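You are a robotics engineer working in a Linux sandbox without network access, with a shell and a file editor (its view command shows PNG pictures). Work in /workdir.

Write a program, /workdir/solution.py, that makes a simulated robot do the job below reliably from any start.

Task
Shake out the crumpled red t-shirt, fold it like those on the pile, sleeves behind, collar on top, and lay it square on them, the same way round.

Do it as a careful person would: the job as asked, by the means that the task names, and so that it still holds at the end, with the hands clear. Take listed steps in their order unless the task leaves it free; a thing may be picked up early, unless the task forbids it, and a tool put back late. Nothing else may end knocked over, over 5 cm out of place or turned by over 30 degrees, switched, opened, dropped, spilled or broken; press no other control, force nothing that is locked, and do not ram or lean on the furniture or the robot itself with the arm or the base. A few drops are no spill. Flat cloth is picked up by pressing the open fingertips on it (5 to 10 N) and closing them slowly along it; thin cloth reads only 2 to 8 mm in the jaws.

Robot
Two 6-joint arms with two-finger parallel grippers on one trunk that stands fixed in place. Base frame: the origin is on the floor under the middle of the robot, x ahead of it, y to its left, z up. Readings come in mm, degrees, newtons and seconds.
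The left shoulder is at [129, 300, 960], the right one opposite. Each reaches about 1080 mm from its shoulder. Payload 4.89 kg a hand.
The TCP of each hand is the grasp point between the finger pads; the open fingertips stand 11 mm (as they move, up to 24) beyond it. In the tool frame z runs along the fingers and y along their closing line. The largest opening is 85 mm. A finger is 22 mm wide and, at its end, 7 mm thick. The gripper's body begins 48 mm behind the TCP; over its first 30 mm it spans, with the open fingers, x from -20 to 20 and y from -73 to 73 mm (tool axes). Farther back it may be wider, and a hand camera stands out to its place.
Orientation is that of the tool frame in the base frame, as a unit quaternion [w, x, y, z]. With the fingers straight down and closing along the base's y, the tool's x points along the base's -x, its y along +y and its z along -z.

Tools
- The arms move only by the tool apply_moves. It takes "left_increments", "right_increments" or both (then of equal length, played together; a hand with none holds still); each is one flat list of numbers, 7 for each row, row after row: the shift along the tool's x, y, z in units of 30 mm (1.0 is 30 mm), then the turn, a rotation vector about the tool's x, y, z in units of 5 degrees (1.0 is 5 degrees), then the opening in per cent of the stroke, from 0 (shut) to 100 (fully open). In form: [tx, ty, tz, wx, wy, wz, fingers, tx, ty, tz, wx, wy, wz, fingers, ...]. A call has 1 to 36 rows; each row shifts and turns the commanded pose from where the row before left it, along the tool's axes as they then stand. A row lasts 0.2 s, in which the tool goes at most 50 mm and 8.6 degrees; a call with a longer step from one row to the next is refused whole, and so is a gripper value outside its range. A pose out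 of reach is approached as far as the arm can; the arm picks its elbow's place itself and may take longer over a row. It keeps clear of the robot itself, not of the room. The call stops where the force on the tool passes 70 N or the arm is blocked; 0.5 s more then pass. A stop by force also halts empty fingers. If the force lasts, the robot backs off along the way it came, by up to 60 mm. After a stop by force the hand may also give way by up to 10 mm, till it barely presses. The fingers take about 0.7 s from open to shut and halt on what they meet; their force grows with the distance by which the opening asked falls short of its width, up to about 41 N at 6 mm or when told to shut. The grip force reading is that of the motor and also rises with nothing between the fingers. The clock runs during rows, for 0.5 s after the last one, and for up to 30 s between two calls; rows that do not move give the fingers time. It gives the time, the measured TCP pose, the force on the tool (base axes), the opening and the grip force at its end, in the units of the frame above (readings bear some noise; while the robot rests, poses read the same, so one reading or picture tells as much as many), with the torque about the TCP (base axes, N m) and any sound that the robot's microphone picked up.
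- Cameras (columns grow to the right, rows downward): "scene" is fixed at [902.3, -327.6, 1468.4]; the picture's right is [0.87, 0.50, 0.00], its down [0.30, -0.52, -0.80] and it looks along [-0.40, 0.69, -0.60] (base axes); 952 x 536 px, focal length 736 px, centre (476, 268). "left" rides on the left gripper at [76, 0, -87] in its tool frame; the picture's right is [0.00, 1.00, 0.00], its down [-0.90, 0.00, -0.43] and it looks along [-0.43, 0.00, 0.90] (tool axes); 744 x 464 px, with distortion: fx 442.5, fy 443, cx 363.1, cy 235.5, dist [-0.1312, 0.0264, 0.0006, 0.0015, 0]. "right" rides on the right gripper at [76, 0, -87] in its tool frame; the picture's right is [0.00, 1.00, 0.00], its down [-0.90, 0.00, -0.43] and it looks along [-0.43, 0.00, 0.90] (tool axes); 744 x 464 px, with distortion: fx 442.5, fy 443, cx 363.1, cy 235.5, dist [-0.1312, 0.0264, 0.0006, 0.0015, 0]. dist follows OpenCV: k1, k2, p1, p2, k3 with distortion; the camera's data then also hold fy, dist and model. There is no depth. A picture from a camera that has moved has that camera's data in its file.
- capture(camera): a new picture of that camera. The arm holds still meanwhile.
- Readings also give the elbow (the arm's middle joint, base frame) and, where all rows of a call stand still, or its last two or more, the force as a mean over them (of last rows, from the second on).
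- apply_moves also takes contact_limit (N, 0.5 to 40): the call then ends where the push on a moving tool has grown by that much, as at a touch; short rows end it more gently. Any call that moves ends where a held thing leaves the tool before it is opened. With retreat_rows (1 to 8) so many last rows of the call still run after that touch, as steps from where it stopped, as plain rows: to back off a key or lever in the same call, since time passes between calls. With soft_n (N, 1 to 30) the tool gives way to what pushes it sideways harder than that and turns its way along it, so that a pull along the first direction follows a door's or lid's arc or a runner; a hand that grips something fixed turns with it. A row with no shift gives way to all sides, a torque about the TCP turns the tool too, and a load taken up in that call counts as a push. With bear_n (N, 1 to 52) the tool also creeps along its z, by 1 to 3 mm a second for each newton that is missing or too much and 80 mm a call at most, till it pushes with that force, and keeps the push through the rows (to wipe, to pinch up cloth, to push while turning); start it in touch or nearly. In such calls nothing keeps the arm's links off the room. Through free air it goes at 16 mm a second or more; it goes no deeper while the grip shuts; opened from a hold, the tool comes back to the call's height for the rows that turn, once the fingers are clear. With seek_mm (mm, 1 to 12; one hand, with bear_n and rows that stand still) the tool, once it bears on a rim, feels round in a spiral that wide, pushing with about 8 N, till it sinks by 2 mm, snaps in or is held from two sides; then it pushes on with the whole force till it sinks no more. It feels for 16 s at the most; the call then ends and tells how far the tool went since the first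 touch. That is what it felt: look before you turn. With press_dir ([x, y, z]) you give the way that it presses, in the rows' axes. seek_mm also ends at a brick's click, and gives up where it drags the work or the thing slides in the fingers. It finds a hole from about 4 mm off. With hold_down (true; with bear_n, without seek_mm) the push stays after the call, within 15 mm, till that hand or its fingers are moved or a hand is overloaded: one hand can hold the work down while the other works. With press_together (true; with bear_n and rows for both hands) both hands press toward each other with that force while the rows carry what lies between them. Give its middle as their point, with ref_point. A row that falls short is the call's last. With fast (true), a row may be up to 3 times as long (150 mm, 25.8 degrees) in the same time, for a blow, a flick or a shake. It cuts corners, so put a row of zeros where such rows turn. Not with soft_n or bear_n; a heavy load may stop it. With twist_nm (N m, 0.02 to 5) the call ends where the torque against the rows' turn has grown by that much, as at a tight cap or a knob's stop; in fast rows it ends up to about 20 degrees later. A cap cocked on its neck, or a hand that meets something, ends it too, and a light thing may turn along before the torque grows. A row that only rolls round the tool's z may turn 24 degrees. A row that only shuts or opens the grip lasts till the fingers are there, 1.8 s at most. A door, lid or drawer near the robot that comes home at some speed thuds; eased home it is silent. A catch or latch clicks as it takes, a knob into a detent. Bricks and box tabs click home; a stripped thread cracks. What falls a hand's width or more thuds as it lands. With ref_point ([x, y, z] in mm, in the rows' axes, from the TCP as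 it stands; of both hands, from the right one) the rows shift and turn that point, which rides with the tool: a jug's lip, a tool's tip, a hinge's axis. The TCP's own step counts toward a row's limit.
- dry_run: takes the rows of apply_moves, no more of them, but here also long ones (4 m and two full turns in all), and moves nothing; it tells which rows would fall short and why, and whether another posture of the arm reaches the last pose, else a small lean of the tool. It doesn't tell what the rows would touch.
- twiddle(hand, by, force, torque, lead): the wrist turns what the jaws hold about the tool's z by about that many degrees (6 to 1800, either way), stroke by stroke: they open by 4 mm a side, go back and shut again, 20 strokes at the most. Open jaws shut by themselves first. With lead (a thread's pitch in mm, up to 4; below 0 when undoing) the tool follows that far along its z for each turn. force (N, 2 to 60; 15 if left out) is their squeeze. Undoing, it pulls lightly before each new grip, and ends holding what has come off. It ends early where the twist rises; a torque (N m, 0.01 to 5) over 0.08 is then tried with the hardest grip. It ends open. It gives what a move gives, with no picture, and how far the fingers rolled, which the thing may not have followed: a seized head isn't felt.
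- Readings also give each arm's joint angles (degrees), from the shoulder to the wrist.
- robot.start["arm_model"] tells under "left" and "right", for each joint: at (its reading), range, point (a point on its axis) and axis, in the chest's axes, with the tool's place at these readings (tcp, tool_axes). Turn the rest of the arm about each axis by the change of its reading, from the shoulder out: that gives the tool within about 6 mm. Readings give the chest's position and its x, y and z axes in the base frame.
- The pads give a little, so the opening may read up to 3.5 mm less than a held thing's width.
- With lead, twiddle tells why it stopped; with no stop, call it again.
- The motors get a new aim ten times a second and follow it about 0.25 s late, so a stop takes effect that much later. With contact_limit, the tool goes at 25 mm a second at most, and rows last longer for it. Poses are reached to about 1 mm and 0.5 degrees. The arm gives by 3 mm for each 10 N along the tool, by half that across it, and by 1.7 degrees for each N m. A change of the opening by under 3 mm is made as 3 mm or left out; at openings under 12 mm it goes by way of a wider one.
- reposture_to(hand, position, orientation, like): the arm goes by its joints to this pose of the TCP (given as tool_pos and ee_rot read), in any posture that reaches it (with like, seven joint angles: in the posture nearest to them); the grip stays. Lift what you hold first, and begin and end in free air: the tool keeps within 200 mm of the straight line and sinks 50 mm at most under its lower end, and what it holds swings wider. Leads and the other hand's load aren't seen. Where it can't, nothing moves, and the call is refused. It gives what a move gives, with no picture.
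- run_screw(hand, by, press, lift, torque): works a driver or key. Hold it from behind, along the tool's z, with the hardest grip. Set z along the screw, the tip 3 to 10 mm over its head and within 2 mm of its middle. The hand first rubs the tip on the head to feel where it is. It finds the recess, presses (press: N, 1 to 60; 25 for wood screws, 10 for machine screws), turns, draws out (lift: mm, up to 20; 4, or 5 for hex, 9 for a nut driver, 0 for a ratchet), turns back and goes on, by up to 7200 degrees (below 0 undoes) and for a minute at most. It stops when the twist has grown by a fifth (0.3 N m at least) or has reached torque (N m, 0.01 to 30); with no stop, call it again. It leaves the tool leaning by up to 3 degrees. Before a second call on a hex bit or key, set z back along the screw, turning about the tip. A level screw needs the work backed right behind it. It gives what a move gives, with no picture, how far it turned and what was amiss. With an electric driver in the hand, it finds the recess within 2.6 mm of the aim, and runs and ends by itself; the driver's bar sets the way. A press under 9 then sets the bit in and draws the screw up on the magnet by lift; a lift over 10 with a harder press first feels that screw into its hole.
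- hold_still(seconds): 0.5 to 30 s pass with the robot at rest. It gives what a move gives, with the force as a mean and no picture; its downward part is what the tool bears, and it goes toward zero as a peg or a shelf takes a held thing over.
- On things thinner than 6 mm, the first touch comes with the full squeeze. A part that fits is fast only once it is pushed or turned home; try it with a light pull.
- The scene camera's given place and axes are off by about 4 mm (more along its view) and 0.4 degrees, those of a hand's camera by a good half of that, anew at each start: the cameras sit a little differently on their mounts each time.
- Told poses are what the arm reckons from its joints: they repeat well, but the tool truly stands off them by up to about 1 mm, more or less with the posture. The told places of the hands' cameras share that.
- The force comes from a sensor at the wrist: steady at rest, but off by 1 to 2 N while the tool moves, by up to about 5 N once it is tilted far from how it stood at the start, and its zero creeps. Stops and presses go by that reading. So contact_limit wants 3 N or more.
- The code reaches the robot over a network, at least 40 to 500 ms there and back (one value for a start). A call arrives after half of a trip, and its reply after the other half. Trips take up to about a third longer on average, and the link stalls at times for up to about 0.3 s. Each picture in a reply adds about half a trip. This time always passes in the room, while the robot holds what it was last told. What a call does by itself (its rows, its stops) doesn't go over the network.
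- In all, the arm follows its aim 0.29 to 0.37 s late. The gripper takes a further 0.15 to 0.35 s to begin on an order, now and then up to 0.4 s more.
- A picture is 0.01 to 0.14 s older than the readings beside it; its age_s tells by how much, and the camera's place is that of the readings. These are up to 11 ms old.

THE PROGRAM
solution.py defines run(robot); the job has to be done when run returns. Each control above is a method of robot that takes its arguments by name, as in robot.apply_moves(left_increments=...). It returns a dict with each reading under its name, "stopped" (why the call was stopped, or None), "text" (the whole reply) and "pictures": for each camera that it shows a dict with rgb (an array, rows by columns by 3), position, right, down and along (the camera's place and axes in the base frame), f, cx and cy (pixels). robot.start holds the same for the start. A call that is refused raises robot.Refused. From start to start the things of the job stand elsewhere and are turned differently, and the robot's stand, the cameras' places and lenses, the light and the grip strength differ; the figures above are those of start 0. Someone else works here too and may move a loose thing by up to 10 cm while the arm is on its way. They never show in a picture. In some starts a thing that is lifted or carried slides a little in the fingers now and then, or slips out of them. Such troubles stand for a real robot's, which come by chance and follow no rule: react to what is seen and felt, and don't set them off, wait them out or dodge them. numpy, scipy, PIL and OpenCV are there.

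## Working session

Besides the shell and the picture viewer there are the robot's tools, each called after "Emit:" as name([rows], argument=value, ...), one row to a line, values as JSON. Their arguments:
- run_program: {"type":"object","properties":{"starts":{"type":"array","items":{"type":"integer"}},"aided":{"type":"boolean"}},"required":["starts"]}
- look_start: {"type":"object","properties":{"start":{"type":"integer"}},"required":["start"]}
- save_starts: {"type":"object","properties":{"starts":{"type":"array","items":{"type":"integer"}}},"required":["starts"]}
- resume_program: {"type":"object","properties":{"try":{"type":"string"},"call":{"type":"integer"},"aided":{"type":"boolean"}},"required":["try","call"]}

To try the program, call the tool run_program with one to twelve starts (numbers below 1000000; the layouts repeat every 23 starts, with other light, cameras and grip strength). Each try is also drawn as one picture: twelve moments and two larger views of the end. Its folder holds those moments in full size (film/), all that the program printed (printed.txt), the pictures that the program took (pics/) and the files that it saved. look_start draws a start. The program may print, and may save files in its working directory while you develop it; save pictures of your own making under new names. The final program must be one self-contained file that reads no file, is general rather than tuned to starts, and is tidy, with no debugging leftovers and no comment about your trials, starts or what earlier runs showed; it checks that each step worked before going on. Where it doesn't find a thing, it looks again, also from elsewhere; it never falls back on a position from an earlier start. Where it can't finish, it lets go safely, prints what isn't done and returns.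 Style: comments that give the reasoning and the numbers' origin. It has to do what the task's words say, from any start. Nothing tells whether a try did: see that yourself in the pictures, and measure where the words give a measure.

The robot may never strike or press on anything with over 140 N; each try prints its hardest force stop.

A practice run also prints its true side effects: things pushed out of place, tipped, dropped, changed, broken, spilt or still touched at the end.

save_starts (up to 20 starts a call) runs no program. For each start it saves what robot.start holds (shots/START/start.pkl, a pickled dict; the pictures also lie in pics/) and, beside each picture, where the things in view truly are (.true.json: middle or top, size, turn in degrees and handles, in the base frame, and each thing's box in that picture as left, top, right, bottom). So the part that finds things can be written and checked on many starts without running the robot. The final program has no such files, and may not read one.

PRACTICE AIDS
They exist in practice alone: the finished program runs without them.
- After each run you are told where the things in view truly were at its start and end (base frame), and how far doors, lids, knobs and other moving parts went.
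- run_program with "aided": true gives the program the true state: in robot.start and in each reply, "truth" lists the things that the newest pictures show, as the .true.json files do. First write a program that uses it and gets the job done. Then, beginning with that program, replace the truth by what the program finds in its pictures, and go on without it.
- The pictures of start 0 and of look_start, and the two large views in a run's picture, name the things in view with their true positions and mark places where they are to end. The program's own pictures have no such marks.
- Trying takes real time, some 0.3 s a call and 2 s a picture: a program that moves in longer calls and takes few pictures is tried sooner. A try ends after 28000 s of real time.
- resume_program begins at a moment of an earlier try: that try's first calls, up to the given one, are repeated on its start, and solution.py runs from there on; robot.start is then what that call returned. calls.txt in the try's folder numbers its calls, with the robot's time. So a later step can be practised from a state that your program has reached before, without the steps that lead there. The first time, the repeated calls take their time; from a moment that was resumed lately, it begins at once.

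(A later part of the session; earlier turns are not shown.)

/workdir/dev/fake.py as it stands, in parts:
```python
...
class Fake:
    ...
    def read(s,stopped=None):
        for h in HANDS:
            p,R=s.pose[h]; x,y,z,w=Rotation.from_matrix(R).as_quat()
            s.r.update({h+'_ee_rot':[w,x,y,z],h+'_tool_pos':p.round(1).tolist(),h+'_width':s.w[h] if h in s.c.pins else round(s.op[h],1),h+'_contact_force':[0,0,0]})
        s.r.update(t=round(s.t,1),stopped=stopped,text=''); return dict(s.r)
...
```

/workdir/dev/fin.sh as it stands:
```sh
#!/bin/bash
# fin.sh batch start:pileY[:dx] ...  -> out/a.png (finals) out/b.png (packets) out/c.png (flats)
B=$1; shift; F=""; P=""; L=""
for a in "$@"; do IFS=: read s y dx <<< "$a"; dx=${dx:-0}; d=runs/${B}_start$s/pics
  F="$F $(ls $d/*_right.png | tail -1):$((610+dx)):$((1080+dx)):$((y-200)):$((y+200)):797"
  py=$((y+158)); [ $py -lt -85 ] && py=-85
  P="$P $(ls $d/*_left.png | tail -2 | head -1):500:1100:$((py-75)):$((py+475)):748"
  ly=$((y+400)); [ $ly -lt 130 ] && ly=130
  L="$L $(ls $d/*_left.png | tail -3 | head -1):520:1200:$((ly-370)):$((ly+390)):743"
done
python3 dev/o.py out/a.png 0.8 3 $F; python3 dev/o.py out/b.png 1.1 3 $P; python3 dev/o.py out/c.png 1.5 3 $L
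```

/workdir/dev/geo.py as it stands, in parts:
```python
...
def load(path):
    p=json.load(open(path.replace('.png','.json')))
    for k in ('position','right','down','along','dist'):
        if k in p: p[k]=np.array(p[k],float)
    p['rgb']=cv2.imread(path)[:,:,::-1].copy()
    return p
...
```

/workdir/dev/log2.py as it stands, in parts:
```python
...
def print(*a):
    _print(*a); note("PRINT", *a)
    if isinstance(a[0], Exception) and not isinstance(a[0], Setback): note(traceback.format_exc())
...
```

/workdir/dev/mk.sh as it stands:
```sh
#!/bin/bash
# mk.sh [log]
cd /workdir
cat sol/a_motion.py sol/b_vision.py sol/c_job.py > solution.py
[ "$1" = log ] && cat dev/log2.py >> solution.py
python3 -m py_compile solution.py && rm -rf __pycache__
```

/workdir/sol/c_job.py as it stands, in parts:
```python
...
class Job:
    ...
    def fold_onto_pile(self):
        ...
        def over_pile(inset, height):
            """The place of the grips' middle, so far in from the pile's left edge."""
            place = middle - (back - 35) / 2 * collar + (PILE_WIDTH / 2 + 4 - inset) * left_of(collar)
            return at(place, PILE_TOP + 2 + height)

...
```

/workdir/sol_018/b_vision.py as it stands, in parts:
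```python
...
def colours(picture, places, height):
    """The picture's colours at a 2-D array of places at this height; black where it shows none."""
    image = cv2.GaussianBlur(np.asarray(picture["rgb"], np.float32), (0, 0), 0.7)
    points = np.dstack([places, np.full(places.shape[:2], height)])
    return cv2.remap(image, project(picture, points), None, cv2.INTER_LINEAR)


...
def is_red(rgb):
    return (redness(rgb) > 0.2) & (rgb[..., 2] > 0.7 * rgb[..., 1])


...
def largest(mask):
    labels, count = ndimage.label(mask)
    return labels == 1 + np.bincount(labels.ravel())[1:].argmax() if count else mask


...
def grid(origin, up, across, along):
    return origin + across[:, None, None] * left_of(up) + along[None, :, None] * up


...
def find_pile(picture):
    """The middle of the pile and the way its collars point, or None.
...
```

```bash
cd /workdir && cat sol/b_vision.py; cat dev/log2.py
```

```text
# ---------------------------------------------------------------------------------------------
# Seeing. Cloth that lies flat is measured on a map of the table, made from the hands' pictures.
# ---------------------------------------------------------------------------------------------

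CELL = 2.0
MAP_X, MAP_Y = np.arange(400.0, 1400.0, CELL), np.arange(-700.0, 1000.0, CELL)
MAP = np.stack(np.meshgrid(MAP_X, MAP_Y, indexing="ij"), -1)


def project(picture, points):
    """Pixel coordinates of points of the base frame; far outside for points not in view."""
    axes = np.array([picture[name] for name in ("right", "down", "along")])
    x, y, depth = np.moveaxis((np.asarray(points) - picture["position"]) @ axes.T, -1, 0)
    x, y = x / np.maximum(depth, 1e-3), y / np.maximum(depth, 1e-3)
    r2 = np.minimum(x * x + y * y, 2.0)
    k1, k2, p1, p2, k3 = picture.get("dist", np.zeros(5))
    radial = 1 + r2 * (k1 + r2 * (k2 + r2 * k3))
    u = picture["cx"] + picture["f"] * (x * radial + 2 * p1 * x * y + p2 * (r2 + 2 * x * x))
    v = picture["cy"] + picture.get("fy", picture["f"]) * (y * radial + p1 * (r2 + 2 * y * y) + 2 * p2 * x * y)
    return np.where((r2 < 2.0)[..., None], np.stack([u, v], -1), -1e4).astype(np.float32)


def colours(picture, places, height):
    """The picture's colours at a 2-D array of places at this height; black where it shows none."""
    image = cv2.GaussianBlur(np.asarray(picture["rgb"], np.float32), (0, 0), 0.7)
    points = np.dstack([places, np.full(places.shape[:2], height)])
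    return cv2.remap(image, project(picture, points), None, cv2.INTER_LINEAR)


def redness(rgb):
    """About 0.5 on the shirts, in light and shade, 0.05 on walls and floor, -0.2 on the table."""
    return (rgb[..., 0] - (rgb[..., 1] + rgb[..., 2]) / 2) / (rgb[..., 0] + 20.0) * 0.85


def is_red(rgb):
    return (redness(rgb) > 0.2) & (rgb[..., 2] > 0.7 * rgb[..., 1])


def is_table(rgb):
    """Blueness is judged against the table's own in this picture: the cameras' casts differ."""
    blueness = (rgb[..., 2] - rgb[..., 0]) / (rgb[..., 2] + rgb[..., 0] + 10.0)
    seen = (rgb.sum(-1) > 0) & ~is_red(rgb)
    own = np.percentile(blueness[seen], 85) if seen.any() else 1.0
    return seen & (blueness > own - 0.085)


def disc(diameter):
    cells = 2 * int(diameter / CELL / 2) + 1
    return cv2.getStructuringElement(cv2.MORPH_ELLIPSE, (cells, cells))


def morph(mask, operation, diameter):
    return cv2.morphologyEx(mask.astype(np.uint8), operation, disc(diameter)).astype(bool)


def largest(mask):
    labels, count = ndimage.label(mask)
    return labels == 1 + np.bincount(labels.ravel())[1:].argmax() if count else mask


def outline(mask):
    """The border of the mask's largest part in mm, a point every 2 mm, anticlockwise."""
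    contour = max(cv2.findContours(mask.astype(np.uint8), cv2.RETR_EXTERNAL, cv2.CHAIN_APPROX_NONE)[0], key=len)
    points = ndimage.gaussian_filter1d(MAP[contour[:, 0, 1], contour[:, 0, 0]], 1.0, axis=0, mode="wrap")
    run = np.r_[0, np.cumsum(np.linalg.norm(np.diff(points, axis=0), axis=1))]
    points = np.stack([np.interp(np.arange(0, run[-1], 2.0), run, column) for column in points.T], -1)
    return points if cv2.contourArea(points.astype(np.float32), True) > 0 else points[::-1]


def lookup(layer, points):
    cells = np.moveaxis((np.asarray(points)[..., :2] - MAP[0, 0]) / CELL, -1, 0)
    return ndimage.map_coordinates(layer, cells, order=0, mode="nearest")


def map_of(pictures, height):
    """Where the plane at this height shows red, and where bare table. The rest is hidden or beyond.

    A heap's sides spread over the table differently in each picture, so a place counts as red
    only if no picture shows the table there."""
    views = [colours(picture, MAP, height) for picture in pictures]
    bare = np.any([morph(is_table(view), cv2.MORPH_OPEN, 6) for view in views], 0)
    red = np.any([is_red(view) for view in views], 0) & ~bare
    return morph(morph(red, cv2.MORPH_CLOSE, 6), cv2.MORPH_OPEN, 6), bare


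def corners_of(border, span=36.0):
    """The outline's convex corners, sharpest first, as (tip, direction into the cloth, angle)."""
    shift = int(span / 2)
    ahead, behind = np.roll(border, -shift, 0) - border, np.roll(border, shift, 0) - border
    first = np.arctan2(ahead[:, 1], ahead[:, 0])
    angle = (np.arctan2(behind[:, 1], behind[:, 0]) - first) % (2 * np.pi)
    peaks = np.flatnonzero((angle == ndimage.minimum_filter1d(angle, shift, mode="wrap")) & (angle < 2.6))
    return [(border[i], heading(np.degrees(first[i] + angle[i] / 2))[:2], np.degrees(angle[i]))
            for i in peaks[np.argsort(angle[peaks])]]


def left_of(direction):
    return np.array([-direction[1], direction[0]])


def azimuth_of(direction):
    return np.degrees(np.arctan2(direction[1], direction[0]))


def local(points, origin, up):
    """Points as (along up, to its left) from origin."""
    return (points - origin) @ np.array([up, left_of(up)]).T


def grid(origin, up, across, along):
    return origin + across[:, None, None] * left_of(up) + along[None, :, None] * up


def fit_line(points, way):
    """A point of the line, its direction (about as way) and how far the points stray from it."""
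    vx, vy, x, y = cv2.fitLine(points.astype(np.float32), cv2.DIST_HUBER, 2.0, 0.01, 0.01).ravel().astype(float)
    direction = np.array([vx, vy]) * np.copysign(1, np.dot([vx, vy], way))
    return np.array([x, y]), direction, np.percentile(abs((points - [x, y]) @ left_of(direction)), 90)


def crossing(mask, origin, direction):
    """Where the line through origin enters and leaves the mask, as two points."""
    run = np.arange(-700.0, 700.0)
    inside = run[largest(lookup(mask, origin + np.outer(run, direction)))]
    return origin + np.outer(inside[[0, -1]] if len(inside) else [0, 0], direction)


def crossings(mask, origin, direction, offsets):
    """The entries and the exits of lines that run so far to the left of that one."""
    return np.stack([crossing(mask, origin + offset * left_of(direction), direction) for offset in offsets], 1)


def fit_corner(picture, tip, inward):
    """Fits a cloth corner of 84 to 100 degrees that lies on the table to the picture near tip.

    Returns the misfit (the edges' mean distance, about 0.5 mm for a hem corner), the tip and the
    direction into the cloth."""
    steps = np.arange(-66.0, 67.0, 1.5)
    places = grid(tip, inward, steps, steps)
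    rgb = colours(picture, places, TABLE + 3)
    seen = rgb.sum(-1) > 0
    if seen[20:-20, 20:-20].mean() < 0.7:
        return np.inf, tip, inward
    places, red, radius = places[seen], is_red(rgb)[seen], 42.0

    def misfit(pose):
        along, across = local(places, pose[:2], heading(pose[2])[:2]).T
        half = np.radians(np.clip(pose[3], 84, 100) / 2)
        wedge = np.clip((along * np.sin(half) - abs(across) * np.cos(half)) / 1.5 + 0.5, 0, 1)
        wrong = abs(wedge - red) @ np.clip(radius - np.hypot(along, across), 0, 1)
        return wrong * 1.5 ** 2 / (2 * radius) + max(0.0, np.linalg.norm(pose[:2] - tip) - 20)

    start = np.r_[tip, azimuth_of(inward), 94]
    fit = optimize.minimize(misfit, start, method="Nelder-Mead",
                            options=dict(initial_simplex=start + 5 * np.eye(5, 4), xatol=0.4, fatol=0.02))
    return fit.fun, fit.x[:2], heading(fit.x[2])[:2]


def roughness(picture, tip, inward):
    """How fast the brightness changes just inside a corner, in thousandths for each mm.

    A corner that lies flat is evenly lit (about 4); one made by a fold is round and shaded (7 and up)."""
    first, second = (unit(inward + side * 0.9 * left_of(inward)) for side in (1, -1))
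    steps = np.arange(5.0, 37.0)
    rgb = colours(picture, tip + steps[:, None, None] * first + steps[None, :, None] * second, TABLE + 3)
    light = ndimage.gaussian_filter(np.log(rgb[..., 0] + 10), 2.5, mode="nearest")
    return 1000 * np.hypot(*np.gradient(light)).mean()


def rate_corner(pictures, border, tip, inward):
    """How unlike a hem corner this corner of the outline looks, with its fitted tip and direction."""
    fits = [(picture, *fit_corner(picture, tip, inward)) for picture in pictures]
    fits = [(4 * misfit + roughness(picture, *pose), *pose) for picture, misfit, *pose in fits if misfit < np.inf]
    if not fits:
        return np.inf, tip, inward
    costs, tips, inwards = (np.array(column) for column in zip(*fits))
    tip, inward = tips.mean(0), unit(inwards.sum(0))
    # Hem and side seam run on straight for longer than the 170 mm of a sleeve's end.
    nearest = spatial.cKDTree(border)
    edges = [[tip + k * heading(azimuth_of(inward) + side * half)[:2] for k in range(20, 300, 10)]
             for side in (1, -1) for half in (42, 46, 50)]
    straight = (nearest.query(np.array(edges))[0] < 10).mean(1).reshape(2, 3).max(1).mean()
    return costs.mean() - 8 * straight, tip, inward


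def find_neckline(picture, height, near, up):
    """Looks for the seam of the front neckband within 90 mm to either side of near.

    The collar's far edge may lie 35 mm short of near or, if it is tucked under, 55 mm beyond.
    Returns its score and the middle of the collar's far edge. The score is the mean depth of the
    dark line in units of the picture's grain: over 2 on a front, about 1 on a back or plain cloth."""
    rgb = colours(picture, grid(near, up, np.arange(-190.0, 191.0), np.arange(-150.0, 81.0)), height)
    inside = ndimage.binary_erosion(is_red(ndimage.gaussian_filter(rgb, (2, 2, 0))), iterations=5)
    if inside.sum() < 5000:
        return 0.0, near
    light = np.log(rgb.sum(-1) + 10)
    light -= ndimage.gaussian_filter(light, 6)
    bends = np.array([inside * ndimage.gaussian_filter(light, 1.6, order=o) for o in ((2, 0), (1, 1), (0, 2))])
    bends /= max(1.48 * np.median(abs(bends[2][inside])), 3e-4)
    sweep = np.radians(np.arange(-72, 73, 2.0))
    best = 0.0, near
    for turn in np.arange(-12, 13, 4):
        # Half width and depth of the arc: on the flat shirt, and drawn together by wrinkles.
        for wide, deep in ((86, 85), (80, 85), (86, 77), (80, 92), (72, 88)):
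            arc = local(np.c_[wide * np.sin(sweep), -deep * np.cos(sweep) ** 1.3], 0, heading(turn)[:2])
            total, shown = 0, 0
            for (u, v), tangent in zip(np.round(arc).astype(int), np.gradient(arc, axis=0)):
                a, b = left_of(unit(tangent))
                window = np.s_[..., 100 + u:281 + u, 115 + v:206 + v]
                total = total + np.clip(np.tensordot([a * a, 2 * a * b, b * b], bends[window], 1), -3, 3)
                shown = shown + inside[window]
            # Scaled so that grain alone scores alike however much of the arc lies on the cloth.
            scores = total / np.sqrt(np.maximum(shown, len(arc) / 2) * len(arc))
            i, j = np.unravel_index(scores.argmax(), scores.shape)
            if scores[i, j] > best[0]:
                best = scores[i, j], near + (i - 90) * left_of(up) + (j - 35) * up
    return best


def find_pile(picture):
    """The middle of the pile and the way its collars point, or None.

    The pile is the red thing farthest to the right. It is measured from its right and its near
    edge, because the loose shirt may touch it on the left."""
    red = morph(map_of([picture], PILE_TOP)[0] & (MAP[..., 0] > 560), cv2.MORPH_OPEN, 100)
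    if not red.any():
        return None
    red &= MAP[..., 1] < MAP[red][:, 1].min() + PILE_WIDTH
    point, up, stray = fit_line(crossings(red, MAP[red].mean(0), EY[:2], range(-100, 101, 10))[0], EX[:2])
    near, far = np.median(crossings(red, point, up, np.arange(-50, 51, 10) + PILE_WIDTH / 2), 1)
    # The outline takes in the pile's near side (14 mm) and cuts off the collar's tips (12 mm).
    middle = (near + far) / 2 + 13 * up
    fits = stray < 8 and abs(np.linalg.norm(far - near) - PILE_LENGTH) < 30
    return (middle, up) if fits and find_neckline(picture, PILE_TOP, far, up)[0] > NECKLINE_SCORE else None


# ---- development logging (not part of the final program)
import time, traceback
LOG = open("log.txt", "w"); T0 = time.time()
def note(*a):
    def f(v):
        if isinstance(v, np.ndarray):
            if v.size and abs(v).max() <= 1.0001: v = v * 100
            return np.array2string(v.round(), separator=",", max_line_width=999).replace(" ", "").replace(".", "").replace("\n", "")
        if isinstance(v, (float, np.floating)): return f"{v:.1f}"
        if isinstance(v, (tuple, list)): return "(" + " ".join(map(f, v)) + ")"
        return str(v)
    LOG.write(" ".join(map(f, a)) + "\n"); LOG.flush()
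class Logged:
    def __init__(s, robot):
        s.robot, s.start, s.Refused, s.n = robot, robot.start, robot.Refused, 0
    def who(s):
        return "/".join(f.name for f in traceback.extract_stack() if f.filename.endswith("solution.py") and f.name not in ("who", "show", "apply_moves", "hold_still", "play", "move", "shift", "run", "<module>", "capture", "picture", "<listcomp>", "<genexpr>", "<lambda>", "work", "wrapped"))
    def show(s, r, n):
        s.n += 1
        extra = [l for l in r["text"].split("\n") if l and not any(k in l for k in ("_pos", "_rot", "_force", "mean force", "torque", "width", "joint angles", "elbow", "chest", "allow a turn")) and not l.startswith("t:")]
        note(f"[{s.n} t={r['t']} r={time.time()-T0:.0f} n={n}]", s.who(), *[v for h in HANDS for v in (h[0].upper(), np.array(r[h + '_tool_pos']), r[h + '_width'], np.array(r[h + '_contact_force']) * 1.001)], (r["stopped"] or "")[:90], *[e[:160] for e in extra])
        return r
    def apply_moves(s, **k):
        return s.show(s.robot.apply_moves(**k), len(k.get("left_increments") or k["right_increments"]) // 7)
    def hold_still(s, **k):
        return s.show(s.robot.hold_still(**k), 0)
    def capture(s, **k):
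        r = s.robot.capture(**k); s.n += 1
        note(f"  {s.n} pic", k["camera"])
        return r
def spy(name, show=lambda a, r: r, owner=None):
    f = getattr(owner, name) if owner else globals()[name]
    def wrapped(*a, **k):
        r = f(*a, **k)
        v = show(a, r)
        if v is not None: note("    ", name, v)
        return r
    if owner: setattr(owner, name, wrapped)
    else: globals()[name] = wrapped
spy("find_neckline"); spy("find_pile"); spy("fit_line"); spy("rate_corner"); spy("fit_corner")
spy("plan", lambda a, r: (a[1], "FAULT", max(f for _, _, f in r)) if max(f for _, _, f in r) > 0 else None, Arms)
spy("measure_packet", owner=Job)
TIME_LIMIT = 340
_print = print
def print(*a):
    _print(*a); note("PRINT", *a)
    if isinstance(a[0], Exception) and not isinstance(a[0], Setback): note(traceback.format_exc())
_run = run
def run(robot):
    try: _run(Logged(robot))
    except Exception: note(traceback.format_exc()); raise
```

Emit:
run_program(starts=[44,45,46,47,53,54])

```text
start 44: the program ran to its end; ended at 165 s after 65 calls; force stops 0; side effects: none; picture: runs/024_start44/film.png
truly, at the start (base frame, mm): red t-shirt middle [733.0, 259.0, 774.0], its own corners (two of the hem, then the upper outer ends) [[846.0, 163.0, 742.0], [853.0, 332.0, 742.0], [746.0, 240.0, 777.0], [679.0, 152.0, 790.0]], the middle of its top edge [743.0, 314.0, 802.0], 15% lying open; folded red t-shirt middle [851.0, -233.0, 769.0], turned -89.0 degrees; folded red t-shirt middle [857.0, -228.0, 749.0], turned -91.0 degrees
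truly, at the end (base frame, mm): red t-shirt middle [834.0, -226.0, 793.0], its own corners (two of the hem, then the upper outer ends) [[977.0, -182.0, 781.0], [980.0, -277.0, 781.0], [886.0, -170.0, 780.0], [890.0, -222.0, 783.0]], the middle of its top edge [1019.0, -234.0, 781.0], 28% lying open
The shirt lies folded on the pile.

start 45: the program ran to its end; ended at 205 s after 73 calls; force stops 0; side effects: none; picture: runs/024_start45/film.png
truly, at the start (base frame, mm): red t-shirt middle [785.0, 291.0, 774.0], its own corners (two of the hem, then the upper outer ends) [[862.0, 164.0, 742.0], [921.0, 324.0, 742.0], [791.0, 269.0, 777.0], [700.0, 205.0, 790.0]], the middle of its top edge [810.0, 340.0, 802.0], 15% lying open
truly, at the end (base frame, mm): red t-shirt middle [828.0, -224.0, 792.0], its own corners (two of the hem, then the upper outer ends) [[972.0, -180.0, 781.0], [959.0, -255.0, 780.0], [879.0, -166.0, 780.0], [885.0, -231.0, 784.0]], the middle of its top edge [1021.0, -228.0, 781.0], 29% lying open
The shirt lies folded on the pile.

start 46: the program ran to its end; ended at 173 s after 69 calls; force stops 0; side effects: none; picture: runs/024_start46/film.png
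truly, at the start (base frame, mm): red t-shirt middle [758.0, 295.0, 774.0], its own corners (two of the hem, then the upper outer ends) [[867.0, 195.0, 742.0], [879.0, 365.0, 742.0], [770.0, 276.0, 777.0], [700.0, 189.0, 789.0]], the middle of its top edge [769.0, 349.0, 802.0], 15% lying open; folded red t-shirt middle [851.0, -233.0, 769.0], turned -89.0 degrees
truly, at the end (base frame, mm): red t-shirt middle [835.0, -224.0, 791.0], its own corners (two of the hem, then the upper outer ends) [[988.0, -170.0, 781.0], [977.0, -261.0, 781.0], [915.0, -171.0, 780.0], [862.0, -228.0, 784.0]], the middle of its top edge [1019.0, -217.0, 781.0], 28% lying open
The shirt lies folded on the pile.

start 47: the program ran to its end; ended at 165 s after 69 calls; force stops 0; side effects: none; picture: runs/024_start47/film.png
truly, at the start (base frame, mm): red t-shirt middle [774.0, 255.0, 774.0], its own corners (two of the hem, then the upper outer ends) [[853.0, 130.0, 742.0], [909.0, 290.0, 742.0], [780.0, 234.0, 777.0], [690.0, 169.0, 790.0]], the middle of its top edge [799.0, 305.0, 802.0], 15% lying open
truly, at the end (base frame, mm): red t-shirt middle [833.0, -223.0, 792.0], its own corners (two of the hem, then the upper outer ends) [[985.0, -165.0, 787.0], [973.0, -263.0, 781.0], [881.0, -169.0, 780.0], [881.0, -240.0, 790.0]], the middle of its top edge [1020.0, -234.0, 781.0], 29% lying open
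The shirt lies folded on the pile.

start 53: the program ran to its end; ended at 158 s after 65 calls; force stops 0; side effects: none; picture: runs/024_start53/film.png
truly, at the start (base frame, mm): red t-shirt middle [799.0, 338.0, 774.0], its own corners (two of the hem, then the upper outer ends) [[861.0, 204.0, 742.0], [939.0, 355.0, 742.0], [803.0, 316.0, 777.0], [705.0, 264.0, 789.0]], the middle of its top edge [831.0, 384.0, 802.0], 15% lying open; folded red t-shirt middle [851.0, -133.0, 769.0], turned -89.0 degrees; folded red t-shirt middle [857.0, -128.0, 749.0], turned -91.0 degrees
truly, at the end (base frame, mm): red t-shirt middle [832.0, -122.0, 792.0], its own corners (two of the hem, then the upper outer ends) [[978.0, -72.0, 781.0], [969.0, -179.0, 783.0], [891.0, -68.0, 780.0], [888.0, -127.0, 784.0]], the middle of its top edge [1017.0, -119.0, 781.0], 29% lying open
The shirt lies folded on the pile.

start 54: the program ran to its end; ended at 168 s after 65 calls; force stops 0; side effects: none; picture: runs/024_start54/film.png
truly, at the start (base frame, mm): red t-shirt middle [789.0, 181.0, 774.0], its own corners (two of the hem, then the upper outer ends) [[841.0, 43.0, 742.0], [930.0, 188.0, 742.0], [791.0, 159.0, 777.0], [690.0, 114.0, 790.0]], the middle of its top edge [824.0, 224.0, 802.0], 15% lying open
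truly, at the end (base frame, mm): red t-shirt middle [829.0, -326.0, 792.0], its own corners (two of the hem, then the upper outer ends) [[987.0, -294.0, 782.0], [983.0, -382.0, 781.0], [865.0, -275.0, 780.0], [884.0, -324.0, 784.0]], the middle of its top edge [1010.0, -331.0, 785.0], 27% lying open
The shirt lies folded on the pile.
```

```bash
cd /workdir && dev/fin.sh 024 44:-233 45:-233 46:-233 47:-233 53:-133 54:-333; ls runs/024_start44 runs/024_start44/film; cat runs/024_start45/printed.txt
```

```text
runs/024_start44:
calls.txt
film
film.png
pics
printed.txt
solution.py

runs/024_start44/film:
00_0s.png
01_15s.png
02_34s.png
03_50s.png
04_63s.png
05_76s.png
06_84s.png
07_97s.png
08_116s.png
09_131s.png
10_151s.png
11_165s.png
The shirt lies folded on the pile.
```

View /workdir/out/a.png

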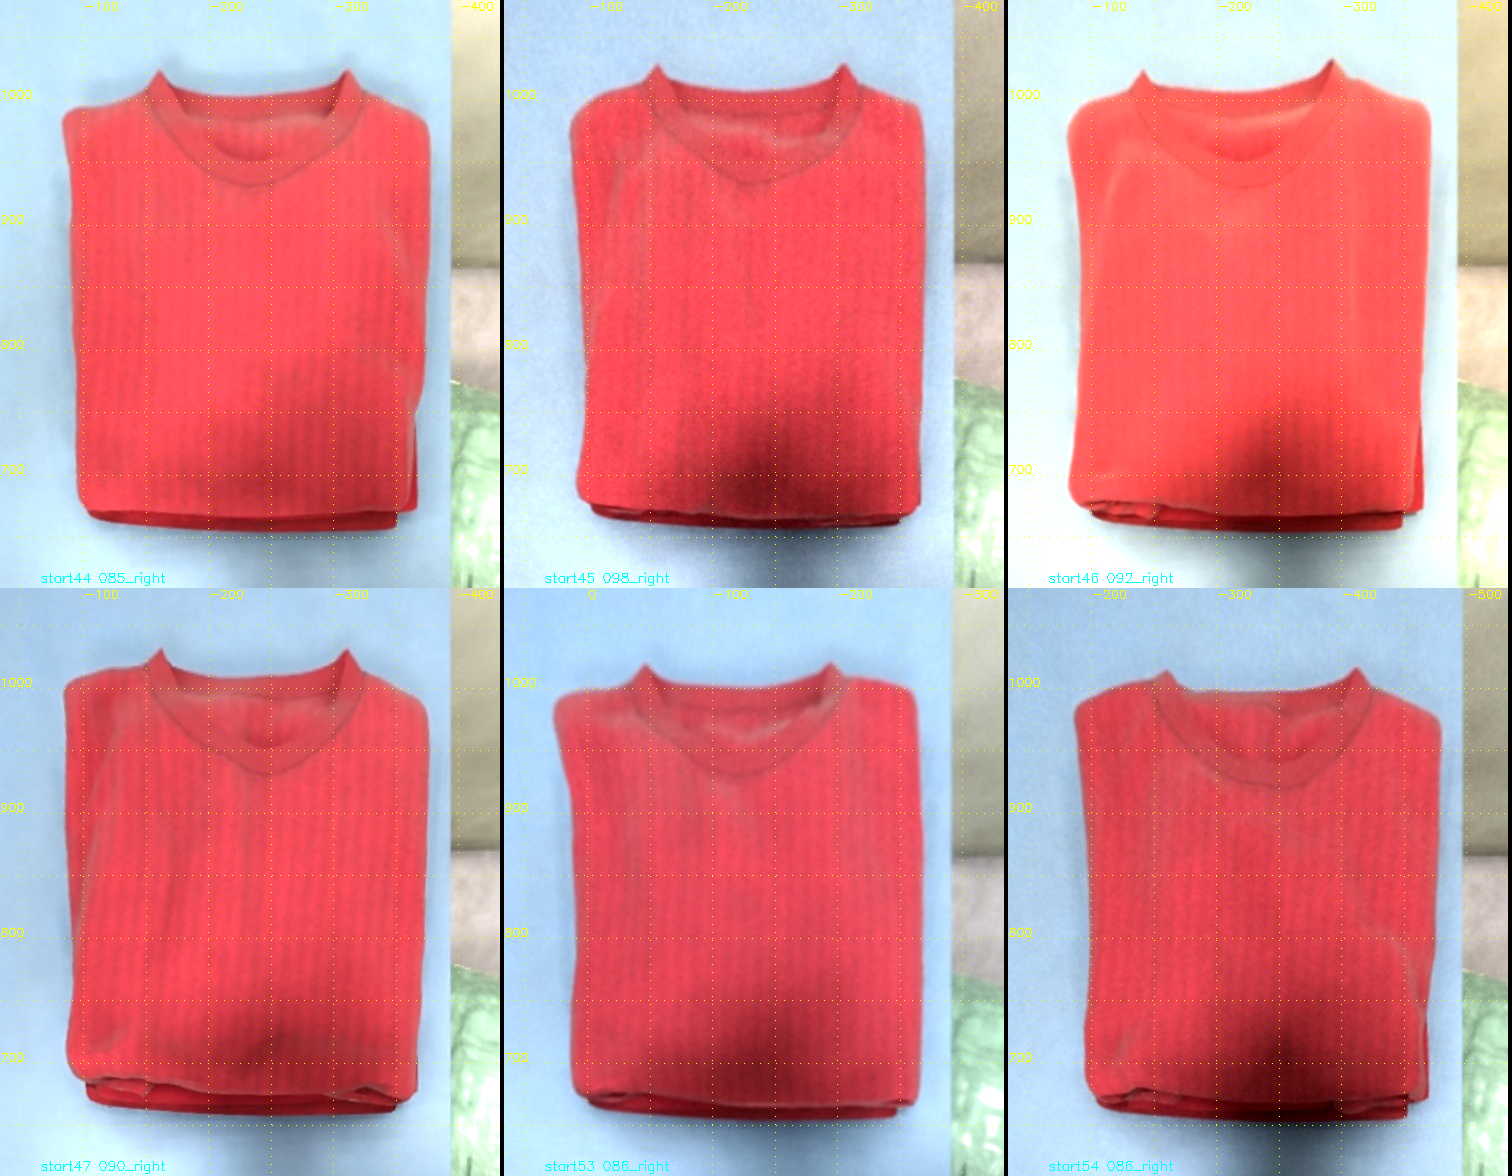

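```bash
cd /workdir && cat dev/o.py; ls runs/024_start44/pics | head -30; cat runs/024_start44/calls.txt | head -12; ls dev
```

```text
import sys; sys.path.insert(0,'dev'); import geo, numpy as np, cv2
# usage: o.py out res cols  file:x0:x1:y0:y1[:z] ...
out,res,cols=sys.argv[1],float(sys.argv[2]),int(sys.argv[3]); ims=[]
for a in sys.argv[4:]:
    f,*n=a.split(':'); n=list(map(float,n)); z=n[4] if len(n)>4 else 743
    im=geo.ortho(geo.load(f),z,n[1],n[0],n[3],n[2],res).astype(float)
    im=np.clip((im-20)*1.35,0,255).astype(np.uint8)
    im=np.ascontiguousarray(im)
    for x in range(400,1400,50):
        r=int((n[1]-x)/res)
        if 0<=r<im.shape[0]:
            im[r,::8]=(255,255,0)
            if x%100==0: cv2.putText(im,str(x),(0,r-2),0,0.4,(255,255,0),1)
    for y in range(-700,1000,50):
        c=int((n[3]-y)/res)
        if 0<=c<im.shape[1]:
            im[::8,c]=(255,255,0)
            if y%100==0: cv2.putText(im,str(y),(c+1,10),0,0.4,(255,255,0),1)
    cv2.putText(im,f.split('/')[1][4:]+' '+f.split('/')[-1][:-4],(40,im.shape[0]-6),0,0.45,(0,255,255),1)
    ims.append(im)
H=max(i.shape[0] for i in ims); W=max(i.shape[1] for i in ims)
ims=[np.pad(i,((0,H-i.shape[0]),(0,W-i.shape[1]+4),(0,0))) for i in ims]
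while len(ims)%cols: ims.append(np.zeros_like(ims[0]))
geo.save(out,np.vstack([np.hstack(ims[i:i+cols]) for i in range(0,len(ims),cols)]))
000_left.json
000_left.png
000_right.json
000_right.png
000_scene.json
000_scene.png
002_left.json
002_left.png
003_right.json
003_right.png
005_left.json
005_left.png
025_right.json
025_right.png
027_right.json
027_right.png
046_left.json
046_left.png
049_left.json
049_left.png
050_right.json
050_right.png
068_left.json
068_left.png
069_right.json
069_right.png
084_left.json
084_left.png
085_right.json
085_right.png
1 1.5 s apply_moves
2 1.6 s capture
3 1.7 s capture
4 4.1 s apply_moves
5 4.2 s capture
6 5.5 s apply_moves
7 7.7 s apply_moves
8 15.0 s apply_moves
9 19.1 s apply_moves
10 20.7 s apply_moves
11 22.8 s apply_moves
12 33.5 s apply_moves
b_vision_old.py
base.py
collar.py
e1.py
e2.py
e3.py
e4.py
e5.py
e6.py
e7.py
fake.py
ff.sh
fin.sh
geo.py
half.json
kin.py
kinfake.py
lg.sh
log.py
log2.py
m0.py
m1.py
m2.py
m3.py
mk.sh
mont.py
neck.py
neck2.py
o.py
pinches.py
plane.py
resume.py
rs.sh
t1.py
t2.py
t_b.py
t_collar.py
t_heap.py
t_heap2.py
t_heap3.py
t_job.py
t_job2.py
t_last.py
t_neck.py
t_neck2.py
t_pile.py
t_ridge.py
v1.py
v2.py
```

View /workdir/runs/024_start53/film.png

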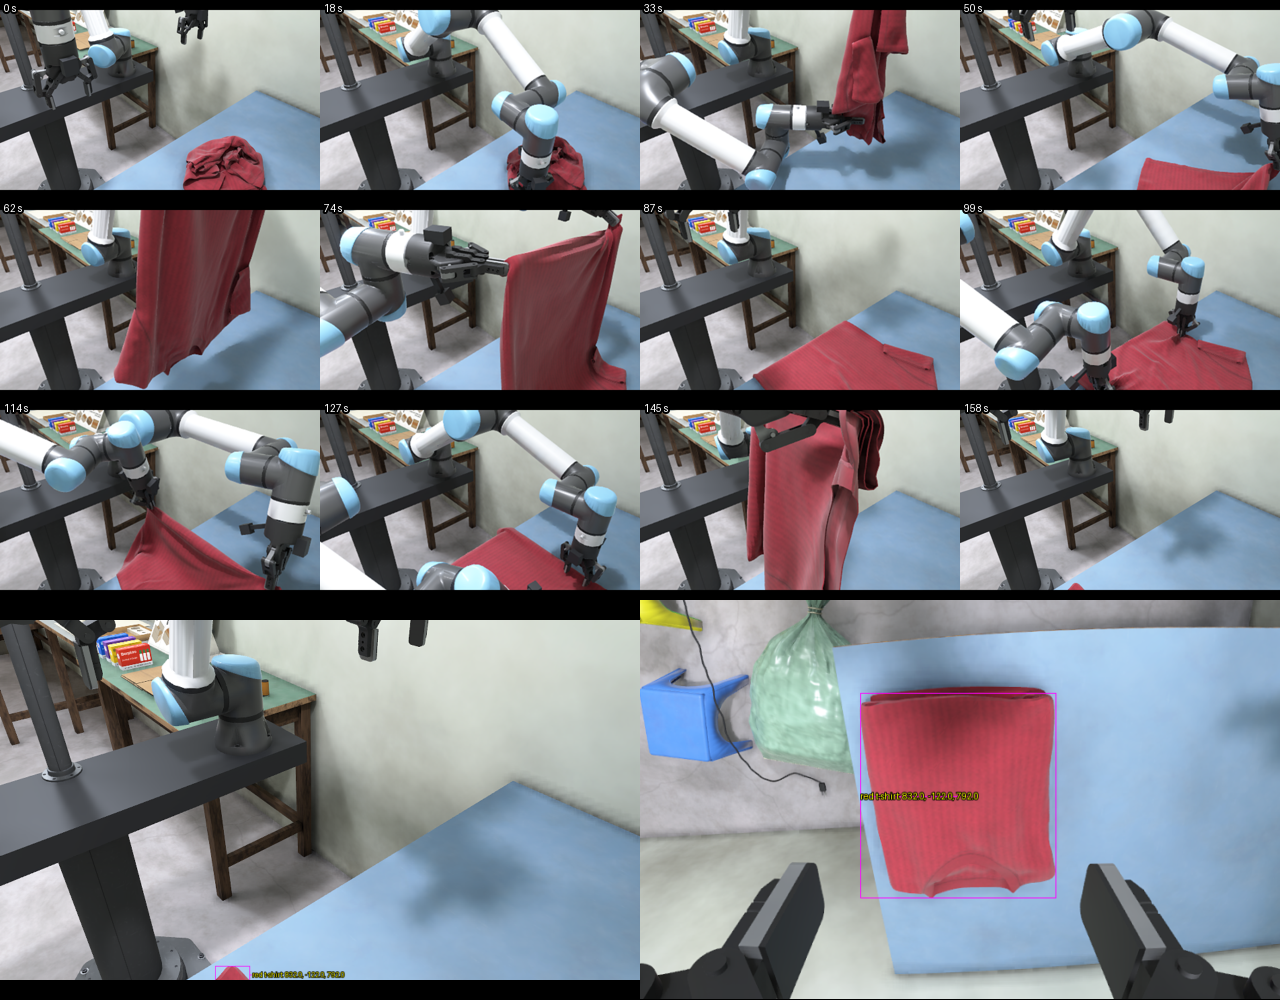

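```bash
cd /workdir && cat dev/geo.py | head -40; cat > dev/edges.py <<'E'
import sys, glob; sys.path.insert(0,'dev'); sys.path.insert(0,'.')
import geo, numpy as np, cv2, json
src=open('sol/a_motion.py').read()+open('sol/b_vision.py').read(); exec(src)
from PIL import Image
def pic(f):
    d=json.load(open(f[:-4]+'.json')); d={k:(np.array(v) if isinstance(v,list) else v) for k,v in d.items()}
    d['rgb']=np.array(Image.open(f).convert('RGB')); return d
def prof(p,z,mid,up):
    a=np.arange(-260,261.); places=grid(mid,up,a,a)   # [across, along]
    red=is_red(colours(p,places,z))&(abs(a)[:,None]<185)&(abs(a)[None]<215)
    red=largest(ndimage.binary_opening(red,iterations=2))
    L=[a[red[:,260+k]].max() for k in (-150,-100,-50,0,50,100,125)]
    R=[a[red[:,260+k]].min() for k in (-150,-100,-50,0,50,100,125)]
    F=[a[red[260+k]].max() for k in (120,100,0,-100,-120)]
    return np.array(L),np.array(R),np.array(F),red
B=sys.argv[1]; ims=[]
for s in sys.argv[2:]:
    fs=sorted(glob.glob(f'runs/{B}_start{s}/pics/*_right.png'))
    p0,p1=pic(fs[-2]),pic(fs[-1]); 
    r=find_pile(p0)
    if r is None: p0=pic(fs[-3]); r=find_pile(p0)
    mid,up=r
    L0,R0,F0,m0=prof(p0,772,mid,up); L1,R1,F1,m1=prof(p1,789,mid,up)
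    print(s,'pile',mid.round(),'L0',L0.astype(int),'R0',R0.astype(int))
    print('    left out',(L1-L0).astype(int),' right out',(R0-R1).astype(int),' far out',(F1-F0).astype(int))
E
python3 dev/edges.py 024 44 45 46 47 53 54
```

```text
import numpy as np, cv2, json, pickle
def load(path):
    p=json.load(open(path.replace('.png','.json')))
    for k in ('position','right','down','along','dist'):
        if k in p: p[k]=np.array(p[k],float)
    p['rgb']=cv2.imread(path)[:,:,::-1].copy()
    return p
def project(p,P):
    P=np.asarray(P,float)
    d=P-p['position']
    z=d@p['along']; zz=np.where(z>1e-3,z,1e-3)
    x=d@p['right']/zz; y=d@p['down']/zz
    ok=(z>1)
    if 'dist' in p:
        k1,k2,p1,p2,k3=p['dist']; r2=x*x+y*y
        ok&=r2<1.6
        s=1+k1*r2+k2*r2*r2+k3*r2**3
        x,y=x*s+2*p1*x*y+p2*(r2+2*x*x), y*s+p1*(r2+2*y*y)+2*p2*x*y
    u=p['cx']+p['f']*x; v=p['cy']+p.get('fy',p['f'])*y
    return np.stack([np.where(ok,u,-1e4),np.where(ok,v,-1e4)],-1)
def rays(p,uv):
    uv=np.asarray(uv,float); sh=uv.shape[:-1]
    K=np.array([[p['f'],0,p['cx']],[0,p.get('fy',p['f']),p['cy']],[0,0,1.]])
    n=cv2.undistortPointsIter(uv.reshape(-1,1,2),K,p.get('dist',np.zeros(5)),None,None,(3,30,1e-6)).reshape(*sh,2)
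    d=n[...,:1]*p['right']+n[...,1:]*p['down']+p['along']
    return d/np.linalg.norm(d,axis=-1,keepdims=True)
def onplane(p,uv,z):
    d=rays(p,uv); t=(z-p['position'][2])/d[...,2]
    return p['position']+d*t[...,None]
def ortho(p,z,x0=1400,x1=450,y0=950,y1=-550,res=1.5):
    xs=np.arange(x0,x1,-res); ys=np.arange(y0,y1,-res)
    X,Y=np.meshgrid(xs,ys,indexing='ij')
    uv=project(p,np.stack([X,Y,np.full_like(X,z)],-1)).astype(np.float32)
    return cv2.remap(p['rgb'],uv[...,0],uv[...,1],cv2.INTER_LINEAR)
def grid(im,x0=1400,y0=950,res=1.5,step=100):
    im=np.ascontiguousarray(im)
    for x in range(0,2000,step):
        r=int((x0-x)/res)
        if 0<=r<im.shape[0]:
            im[r,::4]=(255,255,0); cv2.putText(im,str(x),(0,r-2),0,0.4,(255,255,0),1)
44 pile [ 842. -232.] L0 [137 133 133 135 138 139 140] R0 [-140 -138 -137 -137 -138 -137 -137]
    left out [2 6 7 8 7 6 8]  right out [-4 -5  5  5  8  9  9]  far out [ 5  8  4  6 -1]
45 pile [ 844. -232.] L0 [135 132 132 134 137 139 140] R0 [-141 -139 -137 -137 -138 -137 -137]
    left out [7 4 3 4 4 7 7]  right out [-5 -4  0  1  2  1  1]  far out [16 18  7  8  3]
46 pile [ 844. -231.] L0 [139 136 136 138 141 144 144] R0 [-140 -138 -137 -137 -138 -137 -137]
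    left out [12 10  7  4  2  5  8]  right out [-4 -4 -2  0  1  3  3]  far out [10 19  6  7  2]
47 pile [ 846. -232.] L0 [136 133 133 135 138 140 140] R0 [-140 -138 -137 -137 -138 -137 -137]
    left out [ 7 11  9 11 11  8  8]  right out [-5  0  4  5  5  8  7]  far out [22 21  6  7  0]
53 pile [ 841. -130.] L0 [136 133 133 134 137 139 139] R0 [-140 -138 -137 -137 -138 -137 -137]
    left out [ 8 11  7  8  6 11 16]  right out [-4  0  1  1  1 -1 -2]  far out [11 13  3 10  9]
54 pile [ 841. -335.] L0 [138 136 135 137 138 140 141] R0 [-140 -139 -137 -137 -139 -138 -138]
    left out [3 5 2 1 3 6 7]  right out [-4 -6  3  4  5  6  7]  far out [12 13 -3 -1 -6]
```

View /workdir/out/b.png

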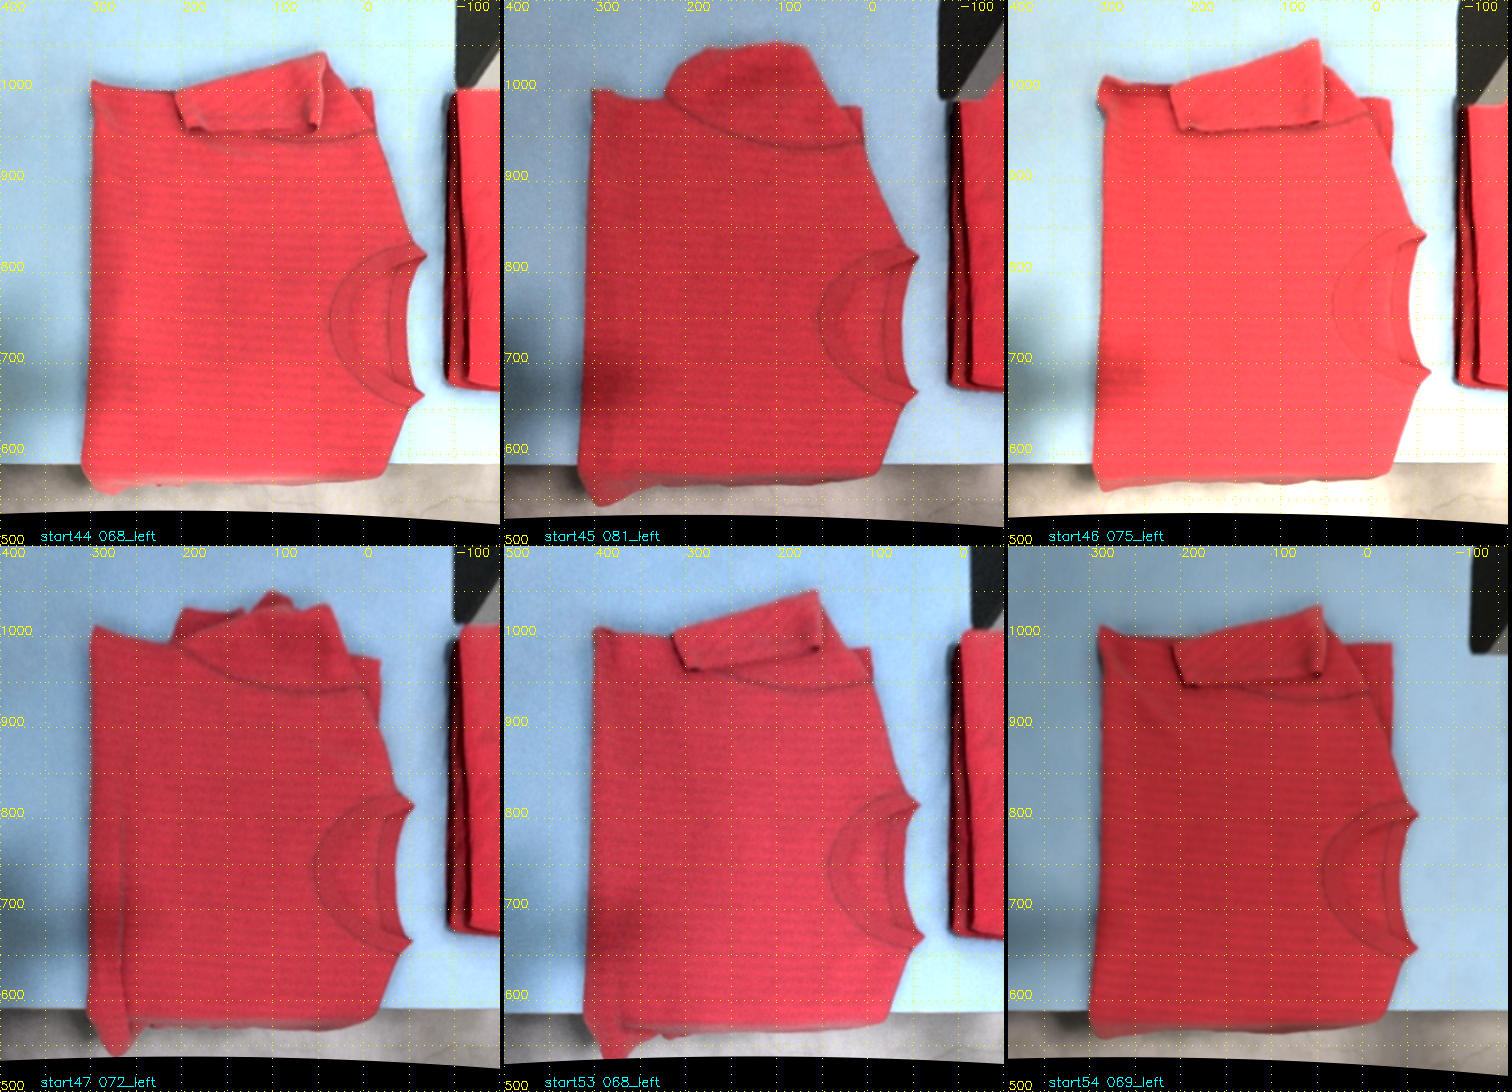

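View /workdir/out/c.png

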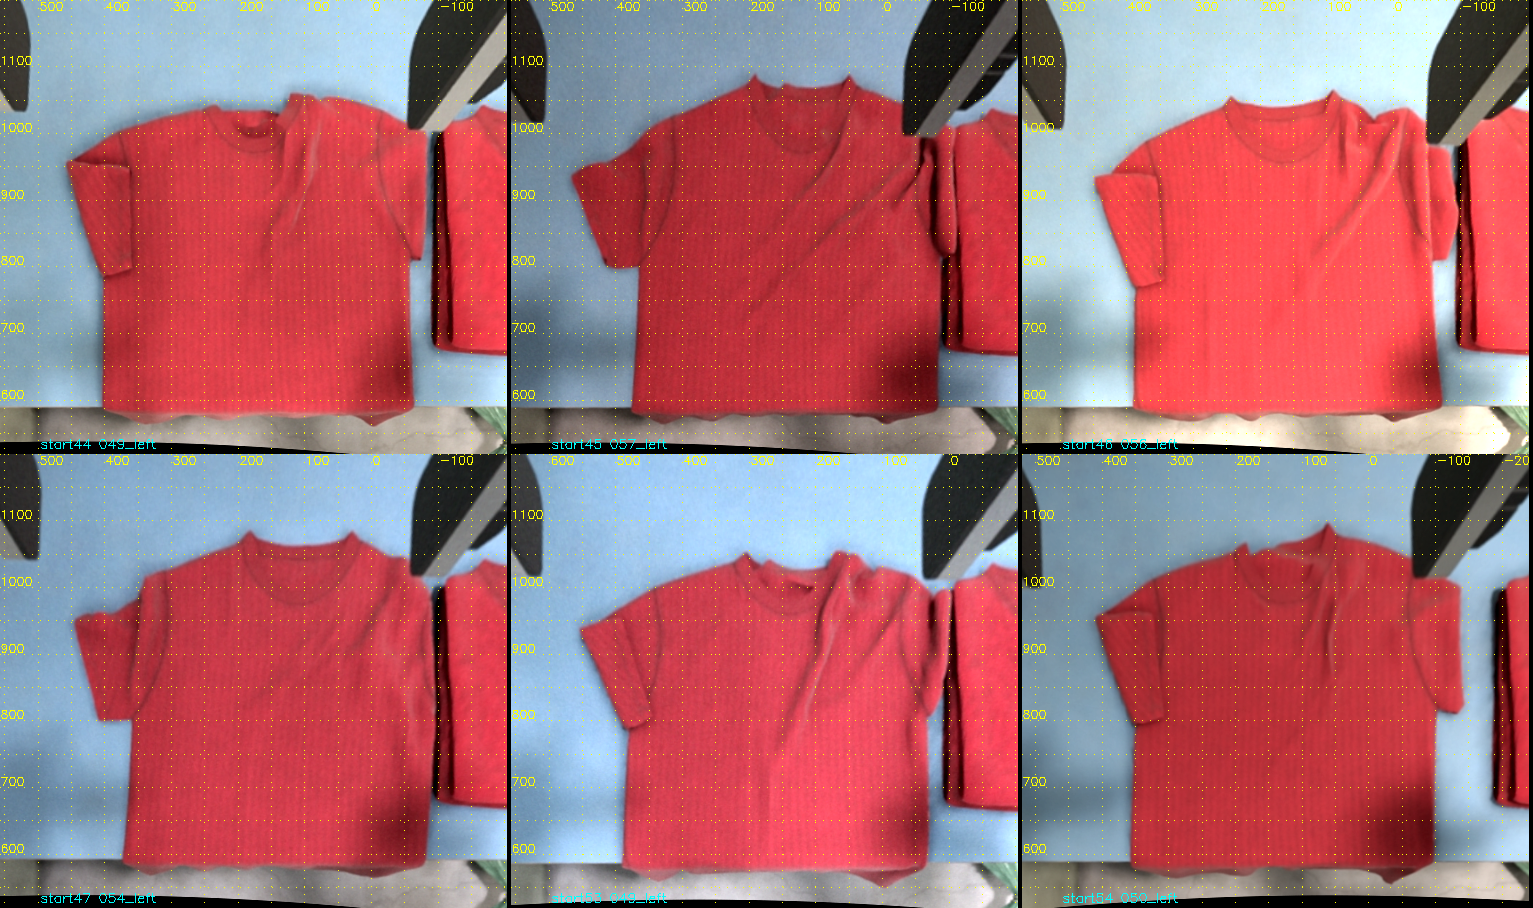

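```bash
cd /workdir && cp -r sol sol_024 && sed -i 's|(PILE_WIDTH / 2 + 4 - inset)|(PILE_WIDTH / 2 - inset)|' sol/c_job.py && dev/mk.sh && diff solution.py runs/024_start44/solution.py
```

```text
903c903
<             place = middle - (back - 35) / 2 * collar + (PILE_WIDTH / 2 - inset) * left_of(collar)
---
>             place = middle - (back - 35) / 2 * collar + (PILE_WIDTH / 2 + 4 - inset) * left_of(collar)
```

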